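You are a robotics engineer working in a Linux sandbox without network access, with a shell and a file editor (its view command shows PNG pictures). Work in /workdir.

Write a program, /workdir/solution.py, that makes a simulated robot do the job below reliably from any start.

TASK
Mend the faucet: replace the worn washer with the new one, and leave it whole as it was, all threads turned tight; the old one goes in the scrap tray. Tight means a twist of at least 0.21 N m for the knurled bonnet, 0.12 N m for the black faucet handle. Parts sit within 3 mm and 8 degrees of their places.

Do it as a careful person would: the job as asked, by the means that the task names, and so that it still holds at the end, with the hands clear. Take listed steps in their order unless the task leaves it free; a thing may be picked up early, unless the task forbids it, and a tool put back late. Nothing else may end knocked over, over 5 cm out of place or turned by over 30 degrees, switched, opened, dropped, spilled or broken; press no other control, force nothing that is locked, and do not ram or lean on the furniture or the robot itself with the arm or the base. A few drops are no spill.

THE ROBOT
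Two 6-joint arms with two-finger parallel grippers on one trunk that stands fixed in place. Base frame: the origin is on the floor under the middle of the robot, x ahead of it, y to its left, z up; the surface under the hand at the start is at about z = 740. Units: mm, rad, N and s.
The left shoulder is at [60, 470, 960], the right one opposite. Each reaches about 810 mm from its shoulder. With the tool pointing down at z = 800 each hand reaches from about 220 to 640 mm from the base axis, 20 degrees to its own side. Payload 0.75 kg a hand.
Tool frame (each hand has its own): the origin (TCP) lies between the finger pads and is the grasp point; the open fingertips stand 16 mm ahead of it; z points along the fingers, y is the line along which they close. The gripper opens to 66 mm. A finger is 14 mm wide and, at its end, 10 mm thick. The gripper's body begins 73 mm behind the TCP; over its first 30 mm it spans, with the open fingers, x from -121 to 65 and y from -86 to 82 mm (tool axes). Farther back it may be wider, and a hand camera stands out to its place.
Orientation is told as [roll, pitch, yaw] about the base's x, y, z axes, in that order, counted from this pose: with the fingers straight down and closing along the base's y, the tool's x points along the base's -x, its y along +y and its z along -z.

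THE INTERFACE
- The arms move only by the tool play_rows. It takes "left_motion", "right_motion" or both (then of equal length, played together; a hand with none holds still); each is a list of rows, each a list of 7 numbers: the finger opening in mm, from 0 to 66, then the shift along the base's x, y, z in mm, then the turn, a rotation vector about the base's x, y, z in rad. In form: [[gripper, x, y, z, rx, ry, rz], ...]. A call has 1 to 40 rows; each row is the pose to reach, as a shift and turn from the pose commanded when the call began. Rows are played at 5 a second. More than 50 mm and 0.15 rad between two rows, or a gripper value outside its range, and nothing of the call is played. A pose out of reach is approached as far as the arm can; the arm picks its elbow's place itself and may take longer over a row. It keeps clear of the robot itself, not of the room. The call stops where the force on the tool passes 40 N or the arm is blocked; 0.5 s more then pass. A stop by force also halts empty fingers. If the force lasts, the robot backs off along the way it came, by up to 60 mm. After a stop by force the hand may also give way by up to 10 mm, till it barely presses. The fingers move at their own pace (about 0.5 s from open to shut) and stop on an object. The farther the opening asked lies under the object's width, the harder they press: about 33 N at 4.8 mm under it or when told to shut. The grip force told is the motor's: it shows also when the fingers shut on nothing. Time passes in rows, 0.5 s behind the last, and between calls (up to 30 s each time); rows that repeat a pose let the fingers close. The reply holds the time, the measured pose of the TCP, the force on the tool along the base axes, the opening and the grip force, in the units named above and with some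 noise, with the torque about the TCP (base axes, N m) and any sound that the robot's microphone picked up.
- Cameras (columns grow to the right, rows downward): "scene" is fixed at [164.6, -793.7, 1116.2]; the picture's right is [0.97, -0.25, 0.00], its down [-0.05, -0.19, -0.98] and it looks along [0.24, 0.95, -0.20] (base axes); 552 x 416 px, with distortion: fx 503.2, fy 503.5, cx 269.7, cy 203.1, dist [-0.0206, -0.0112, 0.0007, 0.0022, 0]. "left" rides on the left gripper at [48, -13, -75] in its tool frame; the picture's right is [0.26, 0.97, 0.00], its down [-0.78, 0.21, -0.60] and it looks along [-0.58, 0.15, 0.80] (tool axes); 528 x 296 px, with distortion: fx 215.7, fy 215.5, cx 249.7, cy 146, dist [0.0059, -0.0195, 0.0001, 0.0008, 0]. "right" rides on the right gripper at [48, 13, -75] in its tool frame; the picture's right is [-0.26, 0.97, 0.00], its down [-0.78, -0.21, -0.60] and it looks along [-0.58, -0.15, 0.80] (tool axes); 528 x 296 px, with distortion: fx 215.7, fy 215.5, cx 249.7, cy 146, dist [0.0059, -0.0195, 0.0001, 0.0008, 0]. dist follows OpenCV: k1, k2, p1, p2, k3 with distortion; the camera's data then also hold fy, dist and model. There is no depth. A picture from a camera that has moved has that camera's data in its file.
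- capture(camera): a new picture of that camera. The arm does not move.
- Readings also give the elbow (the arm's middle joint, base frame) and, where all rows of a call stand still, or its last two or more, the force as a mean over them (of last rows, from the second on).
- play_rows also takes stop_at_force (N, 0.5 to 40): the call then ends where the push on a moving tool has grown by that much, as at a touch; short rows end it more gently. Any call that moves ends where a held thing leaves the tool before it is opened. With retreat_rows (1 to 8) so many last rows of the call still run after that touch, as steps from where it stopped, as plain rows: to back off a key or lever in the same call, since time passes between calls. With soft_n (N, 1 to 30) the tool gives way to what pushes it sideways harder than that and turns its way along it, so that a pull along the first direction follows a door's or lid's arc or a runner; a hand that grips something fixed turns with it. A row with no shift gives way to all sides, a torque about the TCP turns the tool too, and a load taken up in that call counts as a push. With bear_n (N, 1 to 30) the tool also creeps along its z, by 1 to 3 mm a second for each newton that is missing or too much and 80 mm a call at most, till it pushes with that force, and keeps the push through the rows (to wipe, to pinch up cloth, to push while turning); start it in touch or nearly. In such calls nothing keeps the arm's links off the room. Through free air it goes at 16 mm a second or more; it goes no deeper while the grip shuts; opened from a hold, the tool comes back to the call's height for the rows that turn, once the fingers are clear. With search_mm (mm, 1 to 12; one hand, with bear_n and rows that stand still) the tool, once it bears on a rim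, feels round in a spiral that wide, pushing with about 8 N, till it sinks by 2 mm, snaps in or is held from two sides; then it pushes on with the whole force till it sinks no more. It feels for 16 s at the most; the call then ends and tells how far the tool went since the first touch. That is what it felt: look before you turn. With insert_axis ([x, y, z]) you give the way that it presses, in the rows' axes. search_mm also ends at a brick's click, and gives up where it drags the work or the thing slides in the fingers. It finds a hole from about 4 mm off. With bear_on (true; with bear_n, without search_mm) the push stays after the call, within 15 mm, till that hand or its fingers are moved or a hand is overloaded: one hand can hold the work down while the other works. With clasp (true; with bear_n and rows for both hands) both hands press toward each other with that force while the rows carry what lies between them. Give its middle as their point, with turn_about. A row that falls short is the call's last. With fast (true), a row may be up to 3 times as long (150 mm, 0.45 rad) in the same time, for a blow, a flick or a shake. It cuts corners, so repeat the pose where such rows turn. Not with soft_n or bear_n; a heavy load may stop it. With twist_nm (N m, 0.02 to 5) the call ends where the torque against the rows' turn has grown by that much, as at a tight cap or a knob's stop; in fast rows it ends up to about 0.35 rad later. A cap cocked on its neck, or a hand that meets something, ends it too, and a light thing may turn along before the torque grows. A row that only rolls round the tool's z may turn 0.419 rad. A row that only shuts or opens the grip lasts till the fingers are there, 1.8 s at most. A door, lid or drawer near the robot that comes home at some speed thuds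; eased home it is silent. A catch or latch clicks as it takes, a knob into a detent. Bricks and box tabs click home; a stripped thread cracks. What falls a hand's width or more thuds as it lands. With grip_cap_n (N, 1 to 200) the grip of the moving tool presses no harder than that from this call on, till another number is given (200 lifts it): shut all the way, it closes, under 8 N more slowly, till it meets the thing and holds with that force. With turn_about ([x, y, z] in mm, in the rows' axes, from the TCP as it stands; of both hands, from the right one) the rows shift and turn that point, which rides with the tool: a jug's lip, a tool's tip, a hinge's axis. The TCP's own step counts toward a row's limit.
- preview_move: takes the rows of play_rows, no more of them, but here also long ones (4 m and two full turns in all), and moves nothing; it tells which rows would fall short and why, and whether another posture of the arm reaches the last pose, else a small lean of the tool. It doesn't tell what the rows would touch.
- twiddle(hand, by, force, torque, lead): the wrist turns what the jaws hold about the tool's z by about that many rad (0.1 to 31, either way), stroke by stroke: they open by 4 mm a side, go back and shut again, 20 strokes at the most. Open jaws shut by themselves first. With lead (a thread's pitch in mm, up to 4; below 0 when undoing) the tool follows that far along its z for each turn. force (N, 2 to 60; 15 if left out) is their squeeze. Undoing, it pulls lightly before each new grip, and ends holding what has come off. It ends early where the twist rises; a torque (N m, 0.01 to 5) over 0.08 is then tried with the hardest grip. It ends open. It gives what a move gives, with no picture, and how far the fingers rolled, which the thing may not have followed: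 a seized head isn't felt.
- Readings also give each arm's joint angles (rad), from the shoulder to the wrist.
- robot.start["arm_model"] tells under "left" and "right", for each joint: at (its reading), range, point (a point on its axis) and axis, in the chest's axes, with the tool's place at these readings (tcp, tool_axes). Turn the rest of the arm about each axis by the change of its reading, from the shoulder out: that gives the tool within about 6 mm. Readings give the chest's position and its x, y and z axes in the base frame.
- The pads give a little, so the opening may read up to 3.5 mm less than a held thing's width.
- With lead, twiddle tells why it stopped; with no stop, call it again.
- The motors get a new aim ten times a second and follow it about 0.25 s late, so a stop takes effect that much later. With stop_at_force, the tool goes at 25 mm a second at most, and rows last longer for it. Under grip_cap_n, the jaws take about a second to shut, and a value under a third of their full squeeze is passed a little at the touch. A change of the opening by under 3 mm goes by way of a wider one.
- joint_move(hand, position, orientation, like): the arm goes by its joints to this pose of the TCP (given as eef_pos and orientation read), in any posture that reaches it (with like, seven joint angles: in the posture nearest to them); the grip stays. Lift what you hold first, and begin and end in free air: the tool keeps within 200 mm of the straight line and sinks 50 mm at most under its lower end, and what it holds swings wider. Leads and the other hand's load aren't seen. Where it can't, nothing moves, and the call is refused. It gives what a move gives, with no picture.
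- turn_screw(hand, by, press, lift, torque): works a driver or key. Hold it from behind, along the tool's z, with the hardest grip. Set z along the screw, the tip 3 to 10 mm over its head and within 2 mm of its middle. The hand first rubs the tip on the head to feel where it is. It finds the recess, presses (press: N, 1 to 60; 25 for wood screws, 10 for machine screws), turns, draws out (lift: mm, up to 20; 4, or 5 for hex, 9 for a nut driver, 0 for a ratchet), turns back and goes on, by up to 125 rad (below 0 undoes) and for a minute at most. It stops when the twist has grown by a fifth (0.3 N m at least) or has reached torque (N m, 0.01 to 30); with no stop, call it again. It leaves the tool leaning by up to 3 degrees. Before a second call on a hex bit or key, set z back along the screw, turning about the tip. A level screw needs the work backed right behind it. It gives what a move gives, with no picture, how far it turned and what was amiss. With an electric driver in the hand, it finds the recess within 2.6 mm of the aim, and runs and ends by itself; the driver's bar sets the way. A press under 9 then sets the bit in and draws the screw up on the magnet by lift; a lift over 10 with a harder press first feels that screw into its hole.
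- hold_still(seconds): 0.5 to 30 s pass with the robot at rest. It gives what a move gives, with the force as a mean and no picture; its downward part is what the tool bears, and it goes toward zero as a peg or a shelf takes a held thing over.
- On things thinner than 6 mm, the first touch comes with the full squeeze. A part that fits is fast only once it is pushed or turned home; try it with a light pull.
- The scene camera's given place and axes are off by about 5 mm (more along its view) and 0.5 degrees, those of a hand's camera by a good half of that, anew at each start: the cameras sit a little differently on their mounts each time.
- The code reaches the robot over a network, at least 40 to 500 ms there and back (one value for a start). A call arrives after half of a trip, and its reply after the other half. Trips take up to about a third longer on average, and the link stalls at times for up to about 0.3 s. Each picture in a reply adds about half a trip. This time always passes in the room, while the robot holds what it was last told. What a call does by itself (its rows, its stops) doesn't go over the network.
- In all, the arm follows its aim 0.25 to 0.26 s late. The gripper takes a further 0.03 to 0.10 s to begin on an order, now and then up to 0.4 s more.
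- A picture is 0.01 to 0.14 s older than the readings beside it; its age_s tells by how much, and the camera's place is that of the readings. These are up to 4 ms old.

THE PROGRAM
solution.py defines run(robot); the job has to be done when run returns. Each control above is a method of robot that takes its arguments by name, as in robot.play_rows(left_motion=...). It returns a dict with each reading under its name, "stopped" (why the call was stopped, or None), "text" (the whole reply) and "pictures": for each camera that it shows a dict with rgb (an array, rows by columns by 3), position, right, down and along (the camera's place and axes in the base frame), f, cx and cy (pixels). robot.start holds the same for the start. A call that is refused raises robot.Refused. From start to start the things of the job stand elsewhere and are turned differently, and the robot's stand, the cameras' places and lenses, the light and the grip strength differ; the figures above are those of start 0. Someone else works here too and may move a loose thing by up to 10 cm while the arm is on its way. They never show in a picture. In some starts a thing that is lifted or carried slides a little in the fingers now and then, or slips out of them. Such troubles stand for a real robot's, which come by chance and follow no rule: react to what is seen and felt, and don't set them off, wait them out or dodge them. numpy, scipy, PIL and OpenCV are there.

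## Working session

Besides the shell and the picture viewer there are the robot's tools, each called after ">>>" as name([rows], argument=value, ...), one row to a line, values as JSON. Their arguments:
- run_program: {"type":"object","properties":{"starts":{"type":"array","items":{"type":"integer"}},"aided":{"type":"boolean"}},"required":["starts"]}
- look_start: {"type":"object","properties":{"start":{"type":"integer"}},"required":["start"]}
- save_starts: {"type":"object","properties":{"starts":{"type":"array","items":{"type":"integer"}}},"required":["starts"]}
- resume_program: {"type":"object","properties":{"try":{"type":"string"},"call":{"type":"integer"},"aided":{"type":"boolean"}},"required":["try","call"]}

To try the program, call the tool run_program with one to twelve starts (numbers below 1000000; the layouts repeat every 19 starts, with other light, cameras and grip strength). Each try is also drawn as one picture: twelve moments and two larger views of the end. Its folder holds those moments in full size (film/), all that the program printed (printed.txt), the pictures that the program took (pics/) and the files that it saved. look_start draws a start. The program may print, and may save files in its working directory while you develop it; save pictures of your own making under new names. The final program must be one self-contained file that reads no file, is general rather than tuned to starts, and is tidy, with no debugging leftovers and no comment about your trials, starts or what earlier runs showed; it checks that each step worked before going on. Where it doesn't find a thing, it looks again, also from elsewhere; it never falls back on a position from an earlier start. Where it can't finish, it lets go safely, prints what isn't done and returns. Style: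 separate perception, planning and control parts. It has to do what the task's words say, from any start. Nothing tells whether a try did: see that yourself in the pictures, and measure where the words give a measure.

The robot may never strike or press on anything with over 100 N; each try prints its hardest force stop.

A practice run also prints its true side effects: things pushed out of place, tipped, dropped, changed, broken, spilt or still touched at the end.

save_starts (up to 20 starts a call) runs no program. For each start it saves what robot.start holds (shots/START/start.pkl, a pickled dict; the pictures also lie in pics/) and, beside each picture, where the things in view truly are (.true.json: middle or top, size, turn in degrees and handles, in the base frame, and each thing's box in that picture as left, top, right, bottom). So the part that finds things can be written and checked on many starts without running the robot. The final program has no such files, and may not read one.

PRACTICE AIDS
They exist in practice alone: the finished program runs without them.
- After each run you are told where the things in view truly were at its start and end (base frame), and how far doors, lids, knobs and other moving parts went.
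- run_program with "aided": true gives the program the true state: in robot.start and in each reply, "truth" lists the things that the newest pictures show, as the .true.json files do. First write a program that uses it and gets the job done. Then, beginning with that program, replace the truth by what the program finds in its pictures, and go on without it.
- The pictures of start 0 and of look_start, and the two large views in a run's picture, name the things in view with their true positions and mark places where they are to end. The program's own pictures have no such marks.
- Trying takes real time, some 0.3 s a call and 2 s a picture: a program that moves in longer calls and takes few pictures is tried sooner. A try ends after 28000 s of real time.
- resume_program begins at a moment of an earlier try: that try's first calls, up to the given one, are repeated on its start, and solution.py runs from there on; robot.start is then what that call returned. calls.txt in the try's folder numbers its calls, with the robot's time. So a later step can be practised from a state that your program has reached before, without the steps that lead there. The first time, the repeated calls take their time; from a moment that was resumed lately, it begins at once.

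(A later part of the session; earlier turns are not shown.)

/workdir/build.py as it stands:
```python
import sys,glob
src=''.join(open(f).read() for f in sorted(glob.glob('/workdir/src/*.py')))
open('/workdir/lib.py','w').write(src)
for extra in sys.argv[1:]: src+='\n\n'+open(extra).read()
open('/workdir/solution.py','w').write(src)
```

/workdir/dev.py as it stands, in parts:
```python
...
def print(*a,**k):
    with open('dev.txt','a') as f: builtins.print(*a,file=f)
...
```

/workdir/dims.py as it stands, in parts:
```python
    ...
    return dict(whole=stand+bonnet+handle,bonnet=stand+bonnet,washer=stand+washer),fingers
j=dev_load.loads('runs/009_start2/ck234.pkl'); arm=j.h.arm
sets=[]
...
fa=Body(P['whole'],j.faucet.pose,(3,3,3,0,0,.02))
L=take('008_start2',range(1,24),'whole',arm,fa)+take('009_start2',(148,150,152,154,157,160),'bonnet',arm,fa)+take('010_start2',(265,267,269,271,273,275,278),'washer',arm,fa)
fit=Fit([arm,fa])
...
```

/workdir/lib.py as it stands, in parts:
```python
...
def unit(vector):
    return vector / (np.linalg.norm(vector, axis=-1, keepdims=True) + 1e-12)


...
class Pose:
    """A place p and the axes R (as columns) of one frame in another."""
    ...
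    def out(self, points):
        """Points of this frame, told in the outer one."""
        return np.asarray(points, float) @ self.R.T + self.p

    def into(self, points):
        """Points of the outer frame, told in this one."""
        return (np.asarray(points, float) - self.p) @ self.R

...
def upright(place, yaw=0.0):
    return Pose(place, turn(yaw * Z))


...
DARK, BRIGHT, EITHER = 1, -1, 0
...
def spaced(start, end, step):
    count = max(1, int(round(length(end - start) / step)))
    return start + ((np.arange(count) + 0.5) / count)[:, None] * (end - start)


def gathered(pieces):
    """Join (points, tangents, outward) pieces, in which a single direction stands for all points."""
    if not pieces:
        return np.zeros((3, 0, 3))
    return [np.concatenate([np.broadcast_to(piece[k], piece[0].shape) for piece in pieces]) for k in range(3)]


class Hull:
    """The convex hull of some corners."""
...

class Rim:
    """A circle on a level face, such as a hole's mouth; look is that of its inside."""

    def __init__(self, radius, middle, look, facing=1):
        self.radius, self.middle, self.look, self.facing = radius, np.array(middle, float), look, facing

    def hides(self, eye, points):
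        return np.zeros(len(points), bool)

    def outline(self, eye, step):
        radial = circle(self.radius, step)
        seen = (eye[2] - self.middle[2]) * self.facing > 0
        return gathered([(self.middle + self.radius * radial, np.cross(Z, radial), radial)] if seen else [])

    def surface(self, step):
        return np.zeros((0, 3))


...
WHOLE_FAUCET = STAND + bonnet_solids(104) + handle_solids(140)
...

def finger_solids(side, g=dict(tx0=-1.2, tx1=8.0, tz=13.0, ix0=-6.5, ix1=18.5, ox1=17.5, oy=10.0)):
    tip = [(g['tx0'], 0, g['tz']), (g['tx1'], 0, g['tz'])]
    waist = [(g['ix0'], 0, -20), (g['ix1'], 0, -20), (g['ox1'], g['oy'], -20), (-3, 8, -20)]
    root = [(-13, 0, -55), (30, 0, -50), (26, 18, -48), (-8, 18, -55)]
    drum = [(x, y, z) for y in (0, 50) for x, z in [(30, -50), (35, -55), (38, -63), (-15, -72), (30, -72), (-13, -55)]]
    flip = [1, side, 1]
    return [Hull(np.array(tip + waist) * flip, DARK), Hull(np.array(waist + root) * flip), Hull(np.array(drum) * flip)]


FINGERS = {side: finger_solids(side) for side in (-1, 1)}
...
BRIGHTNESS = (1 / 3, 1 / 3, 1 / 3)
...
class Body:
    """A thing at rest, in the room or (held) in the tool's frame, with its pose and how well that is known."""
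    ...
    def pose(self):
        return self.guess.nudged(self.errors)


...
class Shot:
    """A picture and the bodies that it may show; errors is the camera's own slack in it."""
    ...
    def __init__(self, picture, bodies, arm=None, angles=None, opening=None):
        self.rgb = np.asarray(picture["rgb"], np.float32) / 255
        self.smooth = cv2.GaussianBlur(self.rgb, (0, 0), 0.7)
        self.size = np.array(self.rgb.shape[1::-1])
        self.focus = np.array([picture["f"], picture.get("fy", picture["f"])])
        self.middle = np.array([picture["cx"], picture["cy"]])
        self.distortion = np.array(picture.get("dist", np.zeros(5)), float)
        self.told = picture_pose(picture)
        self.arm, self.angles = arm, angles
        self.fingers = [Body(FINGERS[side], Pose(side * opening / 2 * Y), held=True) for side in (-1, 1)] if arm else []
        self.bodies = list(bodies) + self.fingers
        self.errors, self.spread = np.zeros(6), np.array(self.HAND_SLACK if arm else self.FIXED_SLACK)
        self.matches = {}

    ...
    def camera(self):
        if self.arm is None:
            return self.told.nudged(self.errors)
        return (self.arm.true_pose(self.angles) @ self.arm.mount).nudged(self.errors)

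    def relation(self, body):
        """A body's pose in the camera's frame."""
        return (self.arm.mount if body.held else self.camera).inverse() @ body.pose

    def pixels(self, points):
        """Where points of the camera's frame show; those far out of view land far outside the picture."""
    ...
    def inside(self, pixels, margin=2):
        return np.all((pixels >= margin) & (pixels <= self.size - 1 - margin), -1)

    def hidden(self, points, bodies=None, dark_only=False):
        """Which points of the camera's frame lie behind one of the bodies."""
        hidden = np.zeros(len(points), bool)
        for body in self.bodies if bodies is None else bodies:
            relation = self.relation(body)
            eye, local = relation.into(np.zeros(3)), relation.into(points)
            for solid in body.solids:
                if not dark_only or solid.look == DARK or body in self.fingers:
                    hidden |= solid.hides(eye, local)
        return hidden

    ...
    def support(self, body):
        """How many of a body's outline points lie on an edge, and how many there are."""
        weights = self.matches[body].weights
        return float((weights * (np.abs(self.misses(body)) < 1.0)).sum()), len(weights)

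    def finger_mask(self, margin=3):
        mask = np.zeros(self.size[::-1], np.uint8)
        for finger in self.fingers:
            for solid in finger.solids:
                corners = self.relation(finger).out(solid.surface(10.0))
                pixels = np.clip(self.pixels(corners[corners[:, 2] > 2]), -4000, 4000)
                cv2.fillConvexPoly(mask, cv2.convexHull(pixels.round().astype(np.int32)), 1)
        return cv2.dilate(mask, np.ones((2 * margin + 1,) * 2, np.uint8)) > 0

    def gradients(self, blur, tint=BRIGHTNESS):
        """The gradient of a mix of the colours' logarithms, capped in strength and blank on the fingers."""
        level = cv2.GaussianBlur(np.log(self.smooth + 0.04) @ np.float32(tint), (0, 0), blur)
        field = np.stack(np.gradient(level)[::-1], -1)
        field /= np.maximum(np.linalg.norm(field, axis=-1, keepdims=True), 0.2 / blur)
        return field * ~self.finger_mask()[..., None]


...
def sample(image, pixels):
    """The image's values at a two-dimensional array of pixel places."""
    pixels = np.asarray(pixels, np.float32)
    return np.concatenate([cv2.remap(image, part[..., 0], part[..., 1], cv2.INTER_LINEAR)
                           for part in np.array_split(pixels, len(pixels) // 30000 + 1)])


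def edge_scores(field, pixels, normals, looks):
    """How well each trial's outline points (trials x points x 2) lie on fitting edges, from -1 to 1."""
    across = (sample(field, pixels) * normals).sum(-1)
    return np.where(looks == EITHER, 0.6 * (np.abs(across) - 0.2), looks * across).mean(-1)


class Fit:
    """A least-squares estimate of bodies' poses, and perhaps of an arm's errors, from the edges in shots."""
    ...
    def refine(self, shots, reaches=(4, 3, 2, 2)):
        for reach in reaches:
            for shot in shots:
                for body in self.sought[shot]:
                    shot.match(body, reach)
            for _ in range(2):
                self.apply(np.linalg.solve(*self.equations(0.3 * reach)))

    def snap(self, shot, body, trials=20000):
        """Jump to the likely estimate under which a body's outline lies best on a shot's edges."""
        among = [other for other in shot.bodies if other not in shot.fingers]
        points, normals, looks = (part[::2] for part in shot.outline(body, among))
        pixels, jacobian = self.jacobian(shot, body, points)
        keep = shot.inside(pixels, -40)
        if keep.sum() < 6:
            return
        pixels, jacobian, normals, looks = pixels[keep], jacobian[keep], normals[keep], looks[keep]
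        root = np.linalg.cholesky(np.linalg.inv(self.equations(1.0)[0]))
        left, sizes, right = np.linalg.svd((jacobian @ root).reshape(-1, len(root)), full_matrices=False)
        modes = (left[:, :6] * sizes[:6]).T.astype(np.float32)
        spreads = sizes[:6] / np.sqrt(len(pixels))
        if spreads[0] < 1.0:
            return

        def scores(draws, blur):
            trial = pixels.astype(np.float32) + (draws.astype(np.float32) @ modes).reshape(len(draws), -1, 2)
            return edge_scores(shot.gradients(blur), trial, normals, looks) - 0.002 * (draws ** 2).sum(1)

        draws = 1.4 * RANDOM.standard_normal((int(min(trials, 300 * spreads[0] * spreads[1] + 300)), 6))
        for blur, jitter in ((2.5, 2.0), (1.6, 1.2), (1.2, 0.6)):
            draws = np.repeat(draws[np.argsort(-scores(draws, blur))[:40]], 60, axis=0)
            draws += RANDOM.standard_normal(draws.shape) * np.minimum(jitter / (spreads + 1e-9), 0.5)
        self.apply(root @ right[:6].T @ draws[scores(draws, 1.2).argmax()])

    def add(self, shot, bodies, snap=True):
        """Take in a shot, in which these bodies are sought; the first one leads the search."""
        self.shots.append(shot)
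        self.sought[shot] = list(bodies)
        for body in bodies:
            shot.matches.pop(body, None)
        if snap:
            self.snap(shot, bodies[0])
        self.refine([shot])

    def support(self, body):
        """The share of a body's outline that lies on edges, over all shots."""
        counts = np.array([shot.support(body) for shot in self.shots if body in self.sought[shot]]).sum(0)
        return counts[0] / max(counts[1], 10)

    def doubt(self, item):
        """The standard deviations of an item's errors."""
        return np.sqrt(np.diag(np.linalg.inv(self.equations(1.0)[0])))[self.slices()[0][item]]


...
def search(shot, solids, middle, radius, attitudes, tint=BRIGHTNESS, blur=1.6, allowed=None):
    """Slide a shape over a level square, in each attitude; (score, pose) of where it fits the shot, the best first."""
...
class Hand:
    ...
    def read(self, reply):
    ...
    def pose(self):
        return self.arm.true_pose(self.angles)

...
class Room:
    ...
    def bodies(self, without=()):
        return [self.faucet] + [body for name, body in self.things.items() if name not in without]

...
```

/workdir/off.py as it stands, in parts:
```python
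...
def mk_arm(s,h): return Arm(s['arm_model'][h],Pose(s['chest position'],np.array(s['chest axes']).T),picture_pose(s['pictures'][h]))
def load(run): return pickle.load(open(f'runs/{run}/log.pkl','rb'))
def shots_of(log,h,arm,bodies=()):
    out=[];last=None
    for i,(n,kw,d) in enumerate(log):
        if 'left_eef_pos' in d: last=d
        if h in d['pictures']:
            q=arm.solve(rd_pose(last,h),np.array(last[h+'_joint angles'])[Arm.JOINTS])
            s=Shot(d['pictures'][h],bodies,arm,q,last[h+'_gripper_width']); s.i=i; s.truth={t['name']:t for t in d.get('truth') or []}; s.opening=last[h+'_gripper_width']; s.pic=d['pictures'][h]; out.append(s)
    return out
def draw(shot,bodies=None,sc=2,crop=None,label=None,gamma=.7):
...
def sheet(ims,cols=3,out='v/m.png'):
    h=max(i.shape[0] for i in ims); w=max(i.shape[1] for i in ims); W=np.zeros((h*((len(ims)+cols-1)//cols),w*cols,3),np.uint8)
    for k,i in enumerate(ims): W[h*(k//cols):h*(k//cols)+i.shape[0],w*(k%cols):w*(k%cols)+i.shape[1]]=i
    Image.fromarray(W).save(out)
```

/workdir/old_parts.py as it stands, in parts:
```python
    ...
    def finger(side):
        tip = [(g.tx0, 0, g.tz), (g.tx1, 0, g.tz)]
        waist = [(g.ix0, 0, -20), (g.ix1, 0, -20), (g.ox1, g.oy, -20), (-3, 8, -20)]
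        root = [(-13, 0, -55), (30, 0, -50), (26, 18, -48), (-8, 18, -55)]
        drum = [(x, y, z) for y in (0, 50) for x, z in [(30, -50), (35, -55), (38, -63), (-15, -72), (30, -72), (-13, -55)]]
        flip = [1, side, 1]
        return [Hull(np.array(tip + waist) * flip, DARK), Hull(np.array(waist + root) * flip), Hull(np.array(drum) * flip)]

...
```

View /workdir/v/m.png

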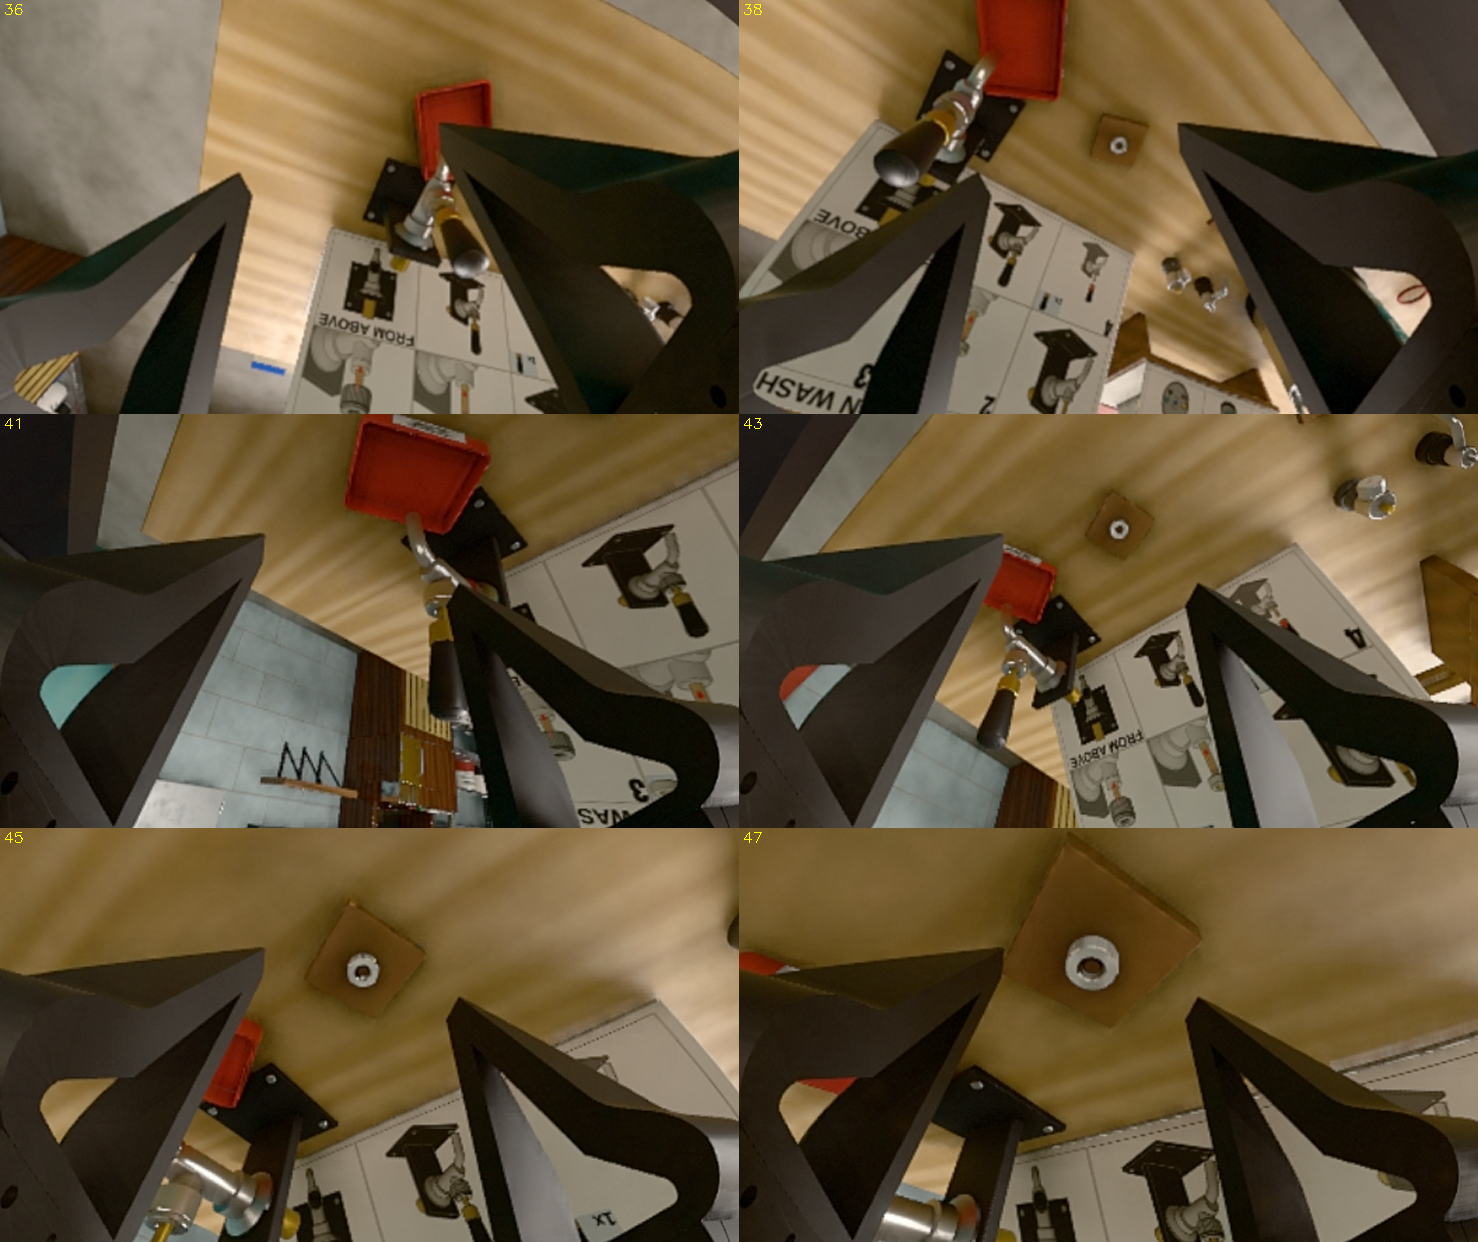

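```bash
cd /workdir; cp -r src src_ctx2; cp lib.py lib_ctx2.py; python - <<'E'
import re
p='src/20_shapes.py'; s=open(p).read()
s=s.replace('''class Rim:
    """A circle on a level face, such as a hole's mouth; look is that of its inside."""
''','''class Marking:
    """A line that shows in pictures, but has no bulk."""

    def hides(self, eye, points):
        return np.zeros(len(points), bool)

    def surface(self, step):
        return np.zeros((0, 3))


class Edge(Marking):
    """A stretch, from one share to another, of the straight edge between two corners."""

    def __init__(self, start, end, outward, look, shares=(0, 1)):
        self.start, self.end = (np.array(start) + share * np.subtract(end, start) for share in shares)
        self.middle, self.outward, self.look = (self.start + self.end) / 2, np.array(outward, float), look

    def outline(self, eye, step):
        return gathered([(spaced(self.start, self.end, step), unit(self.end - self.start), self.outward)])


class Rim(Marking):
    """A circle on a level face, such as a hole's mouth; look is that of its inside."""
''')
s=s.replace('''look, facing

    def hides(self, eye, points):
        return np.zeros(len(points), bool)

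''','''look, facing

''')
s=s.replace('''if seen else [])

    def surface(self, step):
        return np.zeros((0, 3))
''','''if seen else [])
''')
open(p,'w').write(s)
p='src/25_parts.py'; s=open(p).read()
s=s[:s.index('def finger_solids')]+'''def finger_solids(opening):
    """Both fingers in the tool's frame, with those of their edges that show well to the hand's camera."""
    solids = []
    for side in (-1, 1):
        def placed(corners):
            return (np.array(corners) + opening / 2 * Y) * [1, side, 1]

        near_tip, far_tip = tip = placed([(9.2, 0.55, 15.3), (-0.3, -0.06, 13.5)])
        near_waist, far_waist, _ = waist = placed([(16.05, 16.7, -20), (-12.4, 3.36, -20), (18.5, 0, -20)])
        root = placed([(-19, 3, -45), (-13, 0, -55), (30, 0, -50), (26, 22, -48), (-8, 18, -55)])
        drum = placed([(x, y, z) for y in (0, 50) for x, z in [(30, -50), (38, -63), (30, -72), (-15, -72), (-13, -55)]])
        solids += [Hull(np.r_[tip, waist]), Hull(np.r_[waist, root]), Hull(drum),
                   Edge(near_tip, near_waist, (1, side, 1), DARK, (0.08, 0.8)), Edge(near_tip, far_tip, Z, DARK),
                   Edge(far_tip, far_waist, (-1, -side, 0), DARK, (0.1, 1))]
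    return solids


'''
open(p,'w').write(s)
p='src/30_vision.py'; s=open(p).read()
s=s.replace('''        self.fingers = [Body(FINGERS[side], Pose(side * opening / 2 * Y), held=True) for side in (-1, 1)] if arm else []
        self.bodies = list(bodies) + self.fingers
''','''        self.fingers = Body(finger_solids(opening), Pose(), held=True) if arm else None
        self.bodies = list(bodies) + ([self.fingers] if arm else [])
''')
s=s.replace("solid.look == DARK or body in self.fingers:","solid.look == DARK or body is self.fingers:")
s=s.replace('''        for finger in self.fingers:
            for solid in finger.solids:
                corners = self.relation(finger).out(solid.surface(10.0))
                pixels''','''        for solid in self.fingers.solids if self.fingers else ():
            if isinstance(solid, Hull):
                corners = self.relation(self.fingers).out(solid.surface(10.0))
                pixels''')
s=s.replace('''    def gradients(self, blur, tint=BRIGHTNESS):
        """The gradient of a mix of the colours' logarithms, capped in strength and blank on the fingers."""''','''    def gradients(self, blur, tint=BRIGHTNESS, with_fingers=False):
        """The gradient of a mix of the colours' logarithms, capped in strength; as a rule blank on the fingers."""''')
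s=s.replace("        return field * ~self.finger_mask()[..., None]","        return field if with_fingers else field * ~self.finger_mask()[..., None]")
s=s.replace("among = [other for other in shot.bodies if other not in shot.fingers]","among = [other for other in shot.bodies if other is not shot.fingers]")
s=s.replace("            return edge_scores(shot.gradients(blur), trial, normals, looks) - 0.002 * (draws ** 2).sum(1)","            field = shot.gradients(blur, tint, with_fingers=body is shot.fingers)\n            return edge_scores(field, trial, normals, looks) - 0.002 * (draws ** 2).sum(1)")
s=s.replace("def snap(self, shot, body, trials=20000):","def snap(self, shot, body, tint=BRIGHTNESS, trials=20000):")
s=s.replace('''    def add(self, shot, bodies, snap=True):
        """Take in a shot, in which these bodies are sought; the first one leads the search."""
        self.shots.append(shot)
        self.sought[shot] = list(bodies)
        for body in bodies:
            shot.matches.pop(body, None)
        if snap:
            self.snap(shot, bodies[0])
        self.refine([shot])
''','''    def add(self, shot, bodies, tint=BRIGHTNESS):
        """Take in a shot, and seek these bodies in it one after the other."""
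        self.shots.append(shot)
        self.sought[shot] = []
        for body in bodies:
            self.snap(shot, body, tint)
            self.sought[shot].append(body)
            self.refine([shot])
''')
open(p,'w').write(s)
E
python build.py; cat > t7.py <<'E'
from off import *
import sys
ims=[]
for st in (1,4,5,8,11,14,17,20):
    log=load(f'011_start{st}'); s0=log[0][2]
    sc,P=search(Shot(s0['pictures']['scene'],[]),WHOLE_FAUCET,np.array([430,0,740.]),300,[upright((0,0,0),y) for y in (-.3,0,.3)])[0]
    h='left' if st in(1,20) else 'right'
    arm=mk_arm(s0,h); F=Body(WHOLE_FAUCET,P,(20,20,5,0,0,.1)); fit=Fit([arm,F]); t=time.time()
    shots=[s for s in shots_of(log,h,arm,[F])[1:] if s.opening>60]
    for k,s in enumerate(shots[:9]):
        fit.add(s,[s.fingers,F])
        if k in(0,1,3,5,8): print(st,k,np.round(s.support(s.fingers)),np.round(s.support(F)),F.pose.p,np.degrees(arm.errors[:6]),arm.errors[6:9],np.degrees(arm.errors[9:]))
    fit.refine(fit.shots,(2,2)); print('   final',F.pose.p,np.degrees(arm.errors[:6]),arm.errors[6:9],np.degrees(arm.errors[9:]),fit.doubt(arm)[6:9],'%.2f'%fit.support(F),'%.1fs'%(time.time()-t))
    pickle.dump((arm,F),open(f'v/cal{st}.pkl','wb'))
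    if st in (1,4): ims+=[draw(shots[k],sc=1) for k in (0,1,3)]
sheet(ims,3)
E
OMP_NUM_THREADS=1 python t7.py
```

```text
1 0 [102. 110.] [281. 368.] [390.22  32.24 738.08] [-0.36 -0.41 -0.14  3.31  2.12  1.4 ] [0.8  2.32 3.82] [-0.25  0.25  1.01]
1 1 [ 55. 110.] [283. 401.] [386.23  34.28 734.41] [-0.43 -0.9   1.51  3.39  0.88 -0.47] [0.51 2.03 3.56] [-0.42  0.53  0.96]
1 3 [100. 110.] [231. 385.] [387.7   32.59 735.01] [-0.39 -0.97  1.7   3.46  0.32  1.39] [0.54 2.52 3.35] [-0.17  0.56  1.11]
1 5 [102. 110.] [248. 413.] [388.85  30.86 731.87] [-0.39 -0.28  1.07  3.6   0.29  1.63] [0.33 2.62 3.14] [-0.1   0.76  1.14]
1 8 [ 99. 110.] [297. 438.] [389.37  31.18 730.95] [-0.38 -0.15  1.05  3.57  0.28  1.56] [0.41 2.56 3.23] [-0.14  0.68  1.12]
   final [389.52  31.2  730.64] [-0.37 -0.09  1.01  3.55  0.28  1.53] [0.41 2.5  3.24] [-0.17  0.67  1.11] [0.05 0.09 0.08] 0.68 11.6s
4 0 [103. 105.] [221. 326.] [ 456.25 -110.16  740.19] [ 0.   -0.17 -0.15 -0.15 -1.48  0.26] [2.63 3.5  0.88] [-0.14 -0.    0.11]
4 1 [ 79. 105.] [277. 397.] [ 456.92 -111.08  739.8 ] [ 0.04  0.15 -0.24 -0.37 -1.64  1.32] [2.74 3.22 0.88] [-0.26 -0.06  0.01]
4 3 [ 45. 105.] [324. 477.] [ 457.04 -111.29  739.68] [ 0.04  0.16 -0.13 -0.49 -1.69  1.17] [2.84 3.06 0.76] [-0.33 -0.1  -0.04]
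4 5 [ 90. 105.] [348. 458.] [ 456.91 -111.22  739.99] [ 0.04  0.1  -0.09 -0.47 -1.7   1.24] [2.9  3.02 0.78] [-0.36 -0.14 -0.04]
4 8 [69. 81.] [311. 385.] [ 456.95 -111.09  740.18] [ 0.04  0.09 -0.1  -0.44 -1.71  1.24] [2.87 3.13 0.8 ] [-0.31 -0.13 -0.01]
   final [ 456.9  -111.13  740.38] [ 0.04  0.05 -0.07 -0.44 -1.71  1.25] [2.87 3.12 0.8 ] [-0.31 -0.13 -0.01] [0.06 0.09 0.09] 0.74 8.7s
5 0 [108. 113.] [162. 212.] [ 393.56 -115.75  738.73] [-0.04 -0.08  0.07 -0.93  2.49 -0.38] [-5.4  -1.21  3.8 ] [-0.02 -0.01  0.19]
5 1 [111. 113.] [250. 339.] [ 397.64 -113.25  737.53] [-0.03 -0.13  0.09 -1.22  1.95 -0.98] [-5.39 -1.2   3.9 ] [-0.04 -0.05  0.21]
5 3 [105. 113.] [270. 348.] [ 397.39 -114.92  739.11] [-0.04  0.37 -0.31 -1.64  2.16 -1.65] [-5.38 -1.47  3.86] [-0.19 -0.05  0.14]
5 5 [ 77. 106.] [306. 467.] [ 397.48 -114.89  740.44] [-0.04  0.26 -0.31 -1.68  2.21 -1.8 ] [-5.41 -1.44  3.8 ] [-0.17 -0.02  0.15]
5 8 [111. 111.] [294. 397.] [ 397.49 -114.71  740.8 ] [-0.04  0.26 -0.33 -1.66  2.22 -1.79] [-5.36 -1.44  3.83] [-0.17 -0.07  0.14]
   final [ 397.46 -114.75  740.94] [-0.04  0.24 -0.32 -1.66  2.22 -1.79] [-5.36 -1.44  3.83] [-0.17 -0.07  0.15] [0.05 0.08 0.07] 0.75 5.8s
8 0 [106. 106.] [175. 315.] [ 496.14 -104.77  737.04] [-0.04 -0.66 -0.49  1.44  2.   -0.39] [-3.14 -1.42 -0.43] [-0.06 -0.08  0.12]
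8 1 [ 76. 105.] [184. 379.] [ 497.77 -106.38  734.13] [-0.07 -0.39  0.74  0.32 -0.13 -3.35] [-3.53 -2.24 -0.91] [-0.52  0.29 -0.06]
8 3 [89. 98.] [232. 328.] [ 494.37 -111.04  742.85] [-0.   -0.91  0.61  0.2   1.27 -1.74] [-3.   -2.27 -0.65] [-0.53 -0.12 -0.07]
8 5 [ 98. 103.] [274. 391.] [ 495.63 -109.7   741.39] [-0.01 -0.19 -0.05  0.18  1.34 -1.85] [-2.78 -2.01 -0.35] [-0.42 -0.34  0.  ]
8 8 [106. 106.] [299. 458.] [ 495.32 -109.43  741.12] [-0.01 -0.15 -0.07  0.3   1.36 -1.82] [-2.84 -1.81 -0.28] [-0.3  -0.32  0.04]
   final [ 495.15 -109.57  741.89] [-0.01 -0.2  -0.09  0.31  1.43 -1.8 ] [-2.89 -1.79 -0.29] [-0.29 -0.28  0.05] [0.06 0.09 0.09] 0.67 10.0s
11 0 [ 94. 107.] [242. 332.] [ 452.42 -111.22  739.98] [ 0.1  -0.06 -0.03 -0.3  -0.26 -0.82] [-4.17  0.63 -0.39] [ 0.13 -0.19  0.07]
11 1 [ 84. 107.] [274. 376.] [ 450.32 -111.02  740.15] [ 0.02  0.05 -0.03 -0.17  0.03 -3.18] [-3.92  0.98  0.  ] [ 0.32 -0.47  0.15]
11 3 [ 82. 104.] [303. 473.] [ 450.91 -110.29  740.26] [ 0.02  0.27 -0.31 -0.24  0.08 -3.23] [-3.86  0.86 -0.15] [ 0.27 -0.47  0.12]
11 5 [102. 102.] [332. 451.] [ 450.97 -110.27  740.21] [ 0.02  0.31 -0.32 -0.23  0.1  -3.22] [-3.84  0.91 -0.11] [ 0.28 -0.49  0.13]
11 8 [85. 86.] [296. 393.] [ 450.76 -110.38  740.33] [ 0.02  0.23 -0.26 -0.2   0.09 -3.26] [-3.86  0.9  -0.13] [ 0.27 -0.48  0.12]
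   final [ 450.76 -110.4   740.41] [ 0.02  0.22 -0.25 -0.21  0.09 -3.26] [-3.86  0.9  -0.13] [ 0.27 -0.48  0.12] [0.06 0.08 0.08] 0.71 11.0s
14 0 [ 88. 101.] [135. 203.] [ 375.84 -165.64  739.96] [-0.04  0.13  0.21  1.46  1.36 -0.7 ] [ 2.04 -0.   -2.81] [ 0.01 -0.08  0.33]
14 1 [ 86. 101.] [140. 320.] [ 380.09 -167.39  731.65] [ 0.03 -0.04  1.31  1.19  0.54 -0.31] [ 2.14  0.16 -2.76] [ 0.06 -0.17  0.41]
14 3 [ 70. 101.] [213. 333.] [ 399.61 -156.76  733.48] [ 0.09  1.41 -0.7   0.1  -0.62 -1.02] [ 2.39 -0.16 -2.81] [-0.08 -0.32  0.34]
14 5 [49. 90.] [292. 453.] [ 399.56 -159.42  737.82] [ 0.11  0.23  0.41 -0.14 -1.02 -1.77] [ 2.34  0.38 -2.68] [ 0.18 -0.33  0.49]
14 8 [93. 98.] [291. 384.] [ 400.47 -159.15  738.81] [ 0.11  0.14  0.35 -0.17 -1.02 -1.97] [ 2.25  0.74 -2.48] [ 0.32 -0.33  0.6 ]
   final [ 401.08 -159.07  739.  ] [ 0.11  0.17  0.27 -0.2  -1.   -1.99] [ 2.25  0.82 -2.46] [ 0.36 -0.33  0.62] [0.06 0.1  0.1 ] 0.70 6.7s
17 0 [96. 99.] [216. 331.] [402.63 -54.72 739.95] [ 0.   -0.12 -0.24  1.69 -1.38 -0.39] [ 0.33 -1.2  -5.71] [ 0.05  0.01 -0.05]
17 1 [ 88. 100.] [286. 404.] [401.43 -56.01 738.23] [-0.03  0.15  0.06  1.6  -1.63 -2.12] [ 0.43 -1.19 -5.68] [ 0.05 -0.06 -0.03]
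17 3 [65. 82.] [284. 460.] [401.33 -56.11 738.73] [-0.03  0.1   0.15  1.55 -1.71 -2.22] [ 0.41 -1.12 -5.75] [ 0.09 -0.04 -0.02]
17 5 [89. 89.] [314. 471.] [401.35 -55.94 738.46] [-0.03  0.14  0.13  1.55 -1.7  -2.17] [ 0.42 -1.18 -5.74] [ 0.04 -0.05 -0.02]
17 8 [74. 75.] [261. 370.] [401.35 -55.93 738.56] [-0.03  0.09  0.15  1.54 -1.69 -2.17] [ 0.33 -1.2  -5.8 ] [ 0.03  0.02 -0.04]
   final [401.32 -55.96 738.68] [-0.03  0.07  0.17  1.54 -1.68 -2.16] [ 0.33 -1.21 -5.8 ] [ 0.03  0.02 -0.04] [0.06 0.1  0.1 ] 0.66 7.6s
20 0 [ 98. 106.] [224. 332.] [391.1   30.99 738.11] [-0.21 -0.26 -0.26  3.23  1.59  1.33] [1.48 1.28 2.  ] [-0.29 -0.01  1.  ]
20 1 [ 71. 106.] [280. 400.] [388.19  33.78 736.32] [-0.23 -0.74  1.06  3.1   0.99  0.64] [1.6  1.4  1.74] [-0.24 -0.03  1.07]
20 3 [ 95. 105.] [285. 392.] [387.    32.84 738.64] [-0.23 -1.28  1.73  3.3   0.59  2.17] [1.67 1.56 1.73] [-0.14 -0.07  1.11]
20 5 [ 97. 105.] [221. 410.] [387.73  31.1  734.37] [-0.24 -0.53  1.12  3.51  0.5   2.05] [1.48 1.61 1.56] [-0.11  0.1   1.13]
20 8 [ 96. 105.] [315. 443.] [387.9   31.55 733.11] [-0.23 -0.41  1.14  3.5   0.47  1.82] [1.47 1.52 1.61] [-0.17  0.1   1.11]
   final [387.99  31.37 732.25] [-0.24 -0.27  1.05  3.52  0.45  1.69] [1.45 1.45 1.63] [-0.21  0.1   1.09] [0.06 0.09 0.09] 0.68 9.8s
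```

```bash
cd /workdir; cat > t8.py <<'E'
from off import *
ims=[]
for st in (1,4,5,8,11,14,17,20):
    log=load(f'011_start{st}'); h='left' if st in(1,20) else 'right'
    arm,F=pickle.load(open(f'v/cal{st}.pkl','rb'))
    shots=[s for s in shots_of(log,h,arm,[F])[1:] if s.opening>60]
    hi=[s for s in shots if s.camera.p[2]>1060][-2:]
    xs=np.arange(-330,200,2.5); ys=np.arange(-400,400,2.5)
    P=F.pose.out(np.stack([*np.meshgrid(xs,ys,indexing='ij'),np.zeros((len(xs),len(ys)))],-1))
    for s in hi:
        seen=s.camera.into(P); u=s.pixels(seen); ok=s.inside(u)&(seen[...,2]>0)
        c=sample(s.smooth,u); ok&=sample(s.finger_mask(6).astype(np.float32),u)<.01
        L=np.log(c+.04); f=np.stack([L.mean(-1),L[...,0]-L[...,1],L[...,1]-L[...,2]],-1)
        near=ok&(np.abs(xs+60)<140)[:,None]&(np.abs(ys)<250)[None]
        m=np.median(f[near],0); d=f-m
        print(st,s.i,m,np.percentile(d[near],[10,25,75,90],axis=0).T.round(2).tolist())
        wood=(np.abs(d[...,1])<.13)&(np.abs(d[...,2])<.33)&(np.abs(d[...,0])<.7)
        im=c**.7*ok[...,None]; im2=im.copy(); im2[ok&~wood]=(0,.3,1)
        if s is hi[0] and st<=11: ims+=[(255*np.hstack([im,im2])).astype(np.uint8)]
sheet(ims,2)
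E
OMP_NUM_THREADS=1 python t8.py
```

```text
1 34 [-1.43  0.3   0.8 ] [[-0.59, -0.17, 0.25, 0.52], [-0.07, -0.02, 0.02, 0.04], [-0.42, -0.22, 0.12, 0.24]]
1 36 [-1.19  0.29  0.55] [[-1.1, -0.52, 0.34, 0.48], [-0.07, -0.03, 0.05, 0.59], [-0.25, -0.11, 0.2, 0.38]]
4 36 [-1.06  0.29  0.62] [[-1.02, -0.25, 0.23, 0.42], [-0.06, -0.03, 0.02, 0.06], [-0.23, -0.13, 0.12, 0.26]]
4 38 [-1.33  0.31  0.71] [[-0.85, -0.4, 0.15, 0.33], [-0.06, -0.02, 0.03, 0.87], [-0.31, -0.12, 0.13, 0.27]]
5 40 [-1.32  0.28  0.7 ] [[-0.84, -0.22, 0.16, 0.42], [-0.06, -0.03, 0.02, 0.46], [-0.3, -0.15, 0.13, 0.21]]
5 42 [-0.86  0.24  0.47] [[-0.85, -0.41, 0.16, 0.26], [-0.04, -0.02, 0.03, 0.07], [-0.11, -0.07, 0.17, 0.37]]
8 33 [-1.47  0.27  0.62] [[-0.78, -0.31, 0.48, 0.79], [-0.07, -0.04, 0.03, 1.1], [-0.3, -0.18, 0.21, 0.36]]
8 35 [-0.92  0.23  0.43] [[-0.71, -0.5, 0.35, 0.47], [-0.04, -0.03, 0.04, 0.07], [-0.11, -0.08, 0.28, 0.47]]
11 36 [-1.12  0.3   0.76] [[-0.88, -0.38, 0.14, 0.27], [-0.05, -0.02, 0.04, 1.02], [-0.24, -0.12, 0.1, 0.22]]
11 38 [-1.01  0.28  0.64] [[-0.65, -0.22, 0.15, 0.26], [-0.04, -0.02, 0.02, 0.05], [-0.15, -0.1, 0.12, 0.27]]
14 42 [-1.24  0.2   0.46] [[-0.84, -0.35, 0.4, 0.58], [-0.05, -0.02, 0.02, 0.05], [-0.19, -0.13, 0.16, 0.3]]
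14 44 [-0.71  0.18  0.32] [[-1.11, -0.64, 0.22, 0.3], [-0.04, -0.02, 0.03, 0.09], [-0.09, -0.05, 0.1, 0.38]]
17 36 [-1.35  0.29  0.83] [[-0.83, -0.22, 0.13, 0.28], [-0.04, -0.02, 0.02, 1.05], [-0.29, -0.11, 0.12, 0.21]]
17 38 [-1.14  0.27  0.65] [[-0.99, -0.4, 0.26, 0.41], [-0.04, -0.03, 0.03, 0.36], [-0.18, -0.12, 0.16, 0.32]]
20 34 [-1.32  0.21  0.7 ] [[-0.67, -0.1, 0.11, 0.22], [-0.06, -0.02, 0.02, 0.04], [-0.32, -0.11, 0.08, 0.16]]
20 36 [-1.22  0.2   0.56] [[-0.97, -0.4, 0.28, 0.42], [-0.07, -0.03, 0.04, 0.45], [-0.27, -0.13, 0.14, 0.28]]
```

View /workdir/v/m.png

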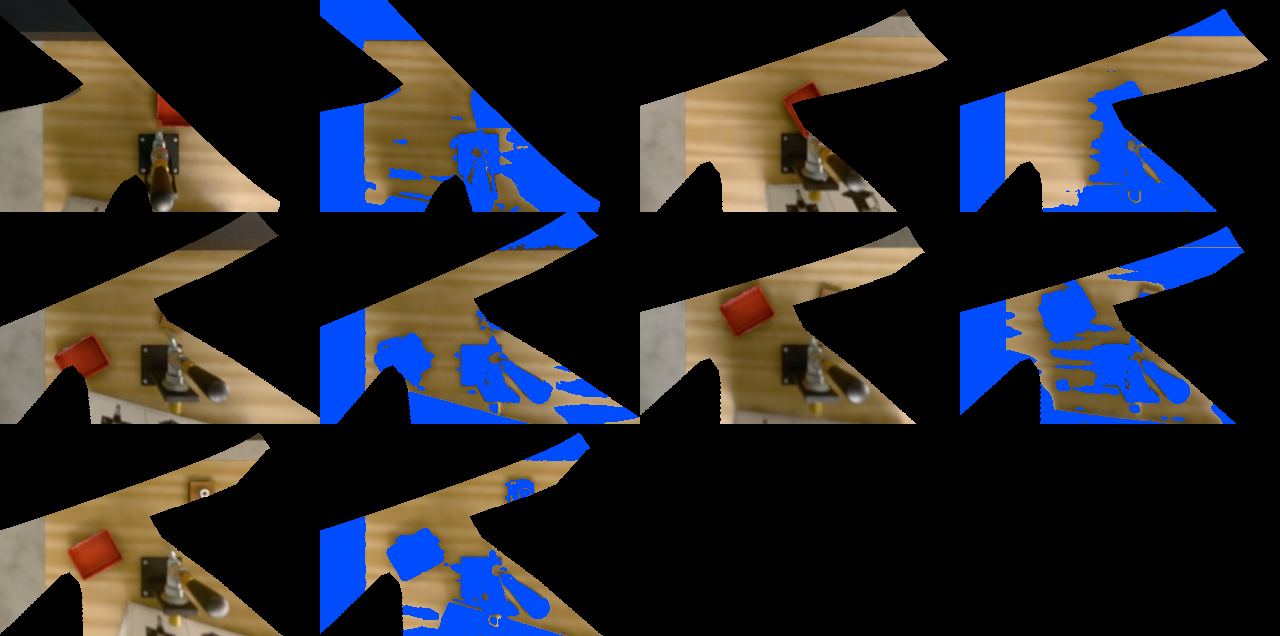

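```bash
cd /workdir; cat > t9.py <<'E'
from off import *
rows=[]
for run,ns in (('010_start2',(259,261,263)),('009_start2',(142,146)),('011_start8',(44,))):
    log=load(run); print([d['n'] for _,_,d in log if d['pictures']])
    for _,_,d in log:
        if d['n'] in ns and d['pictures']:
            c=list(d['pictures'].values())[0]['rgb'][:200,110:400]/255.; L=np.log(cv2.GaussianBlur(c,(0,0),.8)+.04)
            g=lambda a,k:np.repeat(np.clip(.5+k*(a-np.median(a)),0,1)[...,None],3,2)
            rows.append((255*np.hstack([c**.7,g(L[...,2]-L[...,0],.6),g(L[...,0]-L[...,1],2),g(L.mean(2),.4)])).astype(np.uint8))
sheet(rows,1)
E
OMP_NUM_THREADS=1 python t9.py
```

```text
[240, 243, 246, 250, 252, 254, 256, 259, 261, 263, 265, 267, 269, 271, 273, 275, 278, 280, 282, 284, 286, 288, 295, 299, 303, 311]
[107, 109, 112, 114, 117, 120, 122, 127, 129, 131, 133, 135, 137, 139, 142, 144, 146, 148, 150, 152, 154, 157, 160, 164, 170, 176, 178, 180, 186, 188, 195, 197, 204, 206, 212, 214, 220, 222, 228, 230]
[0, 5, 7, 9, 11, 13, 15, 17, 19, 21, 24, 27, 30, 33, 35, 37, 40, 42, 44]
```

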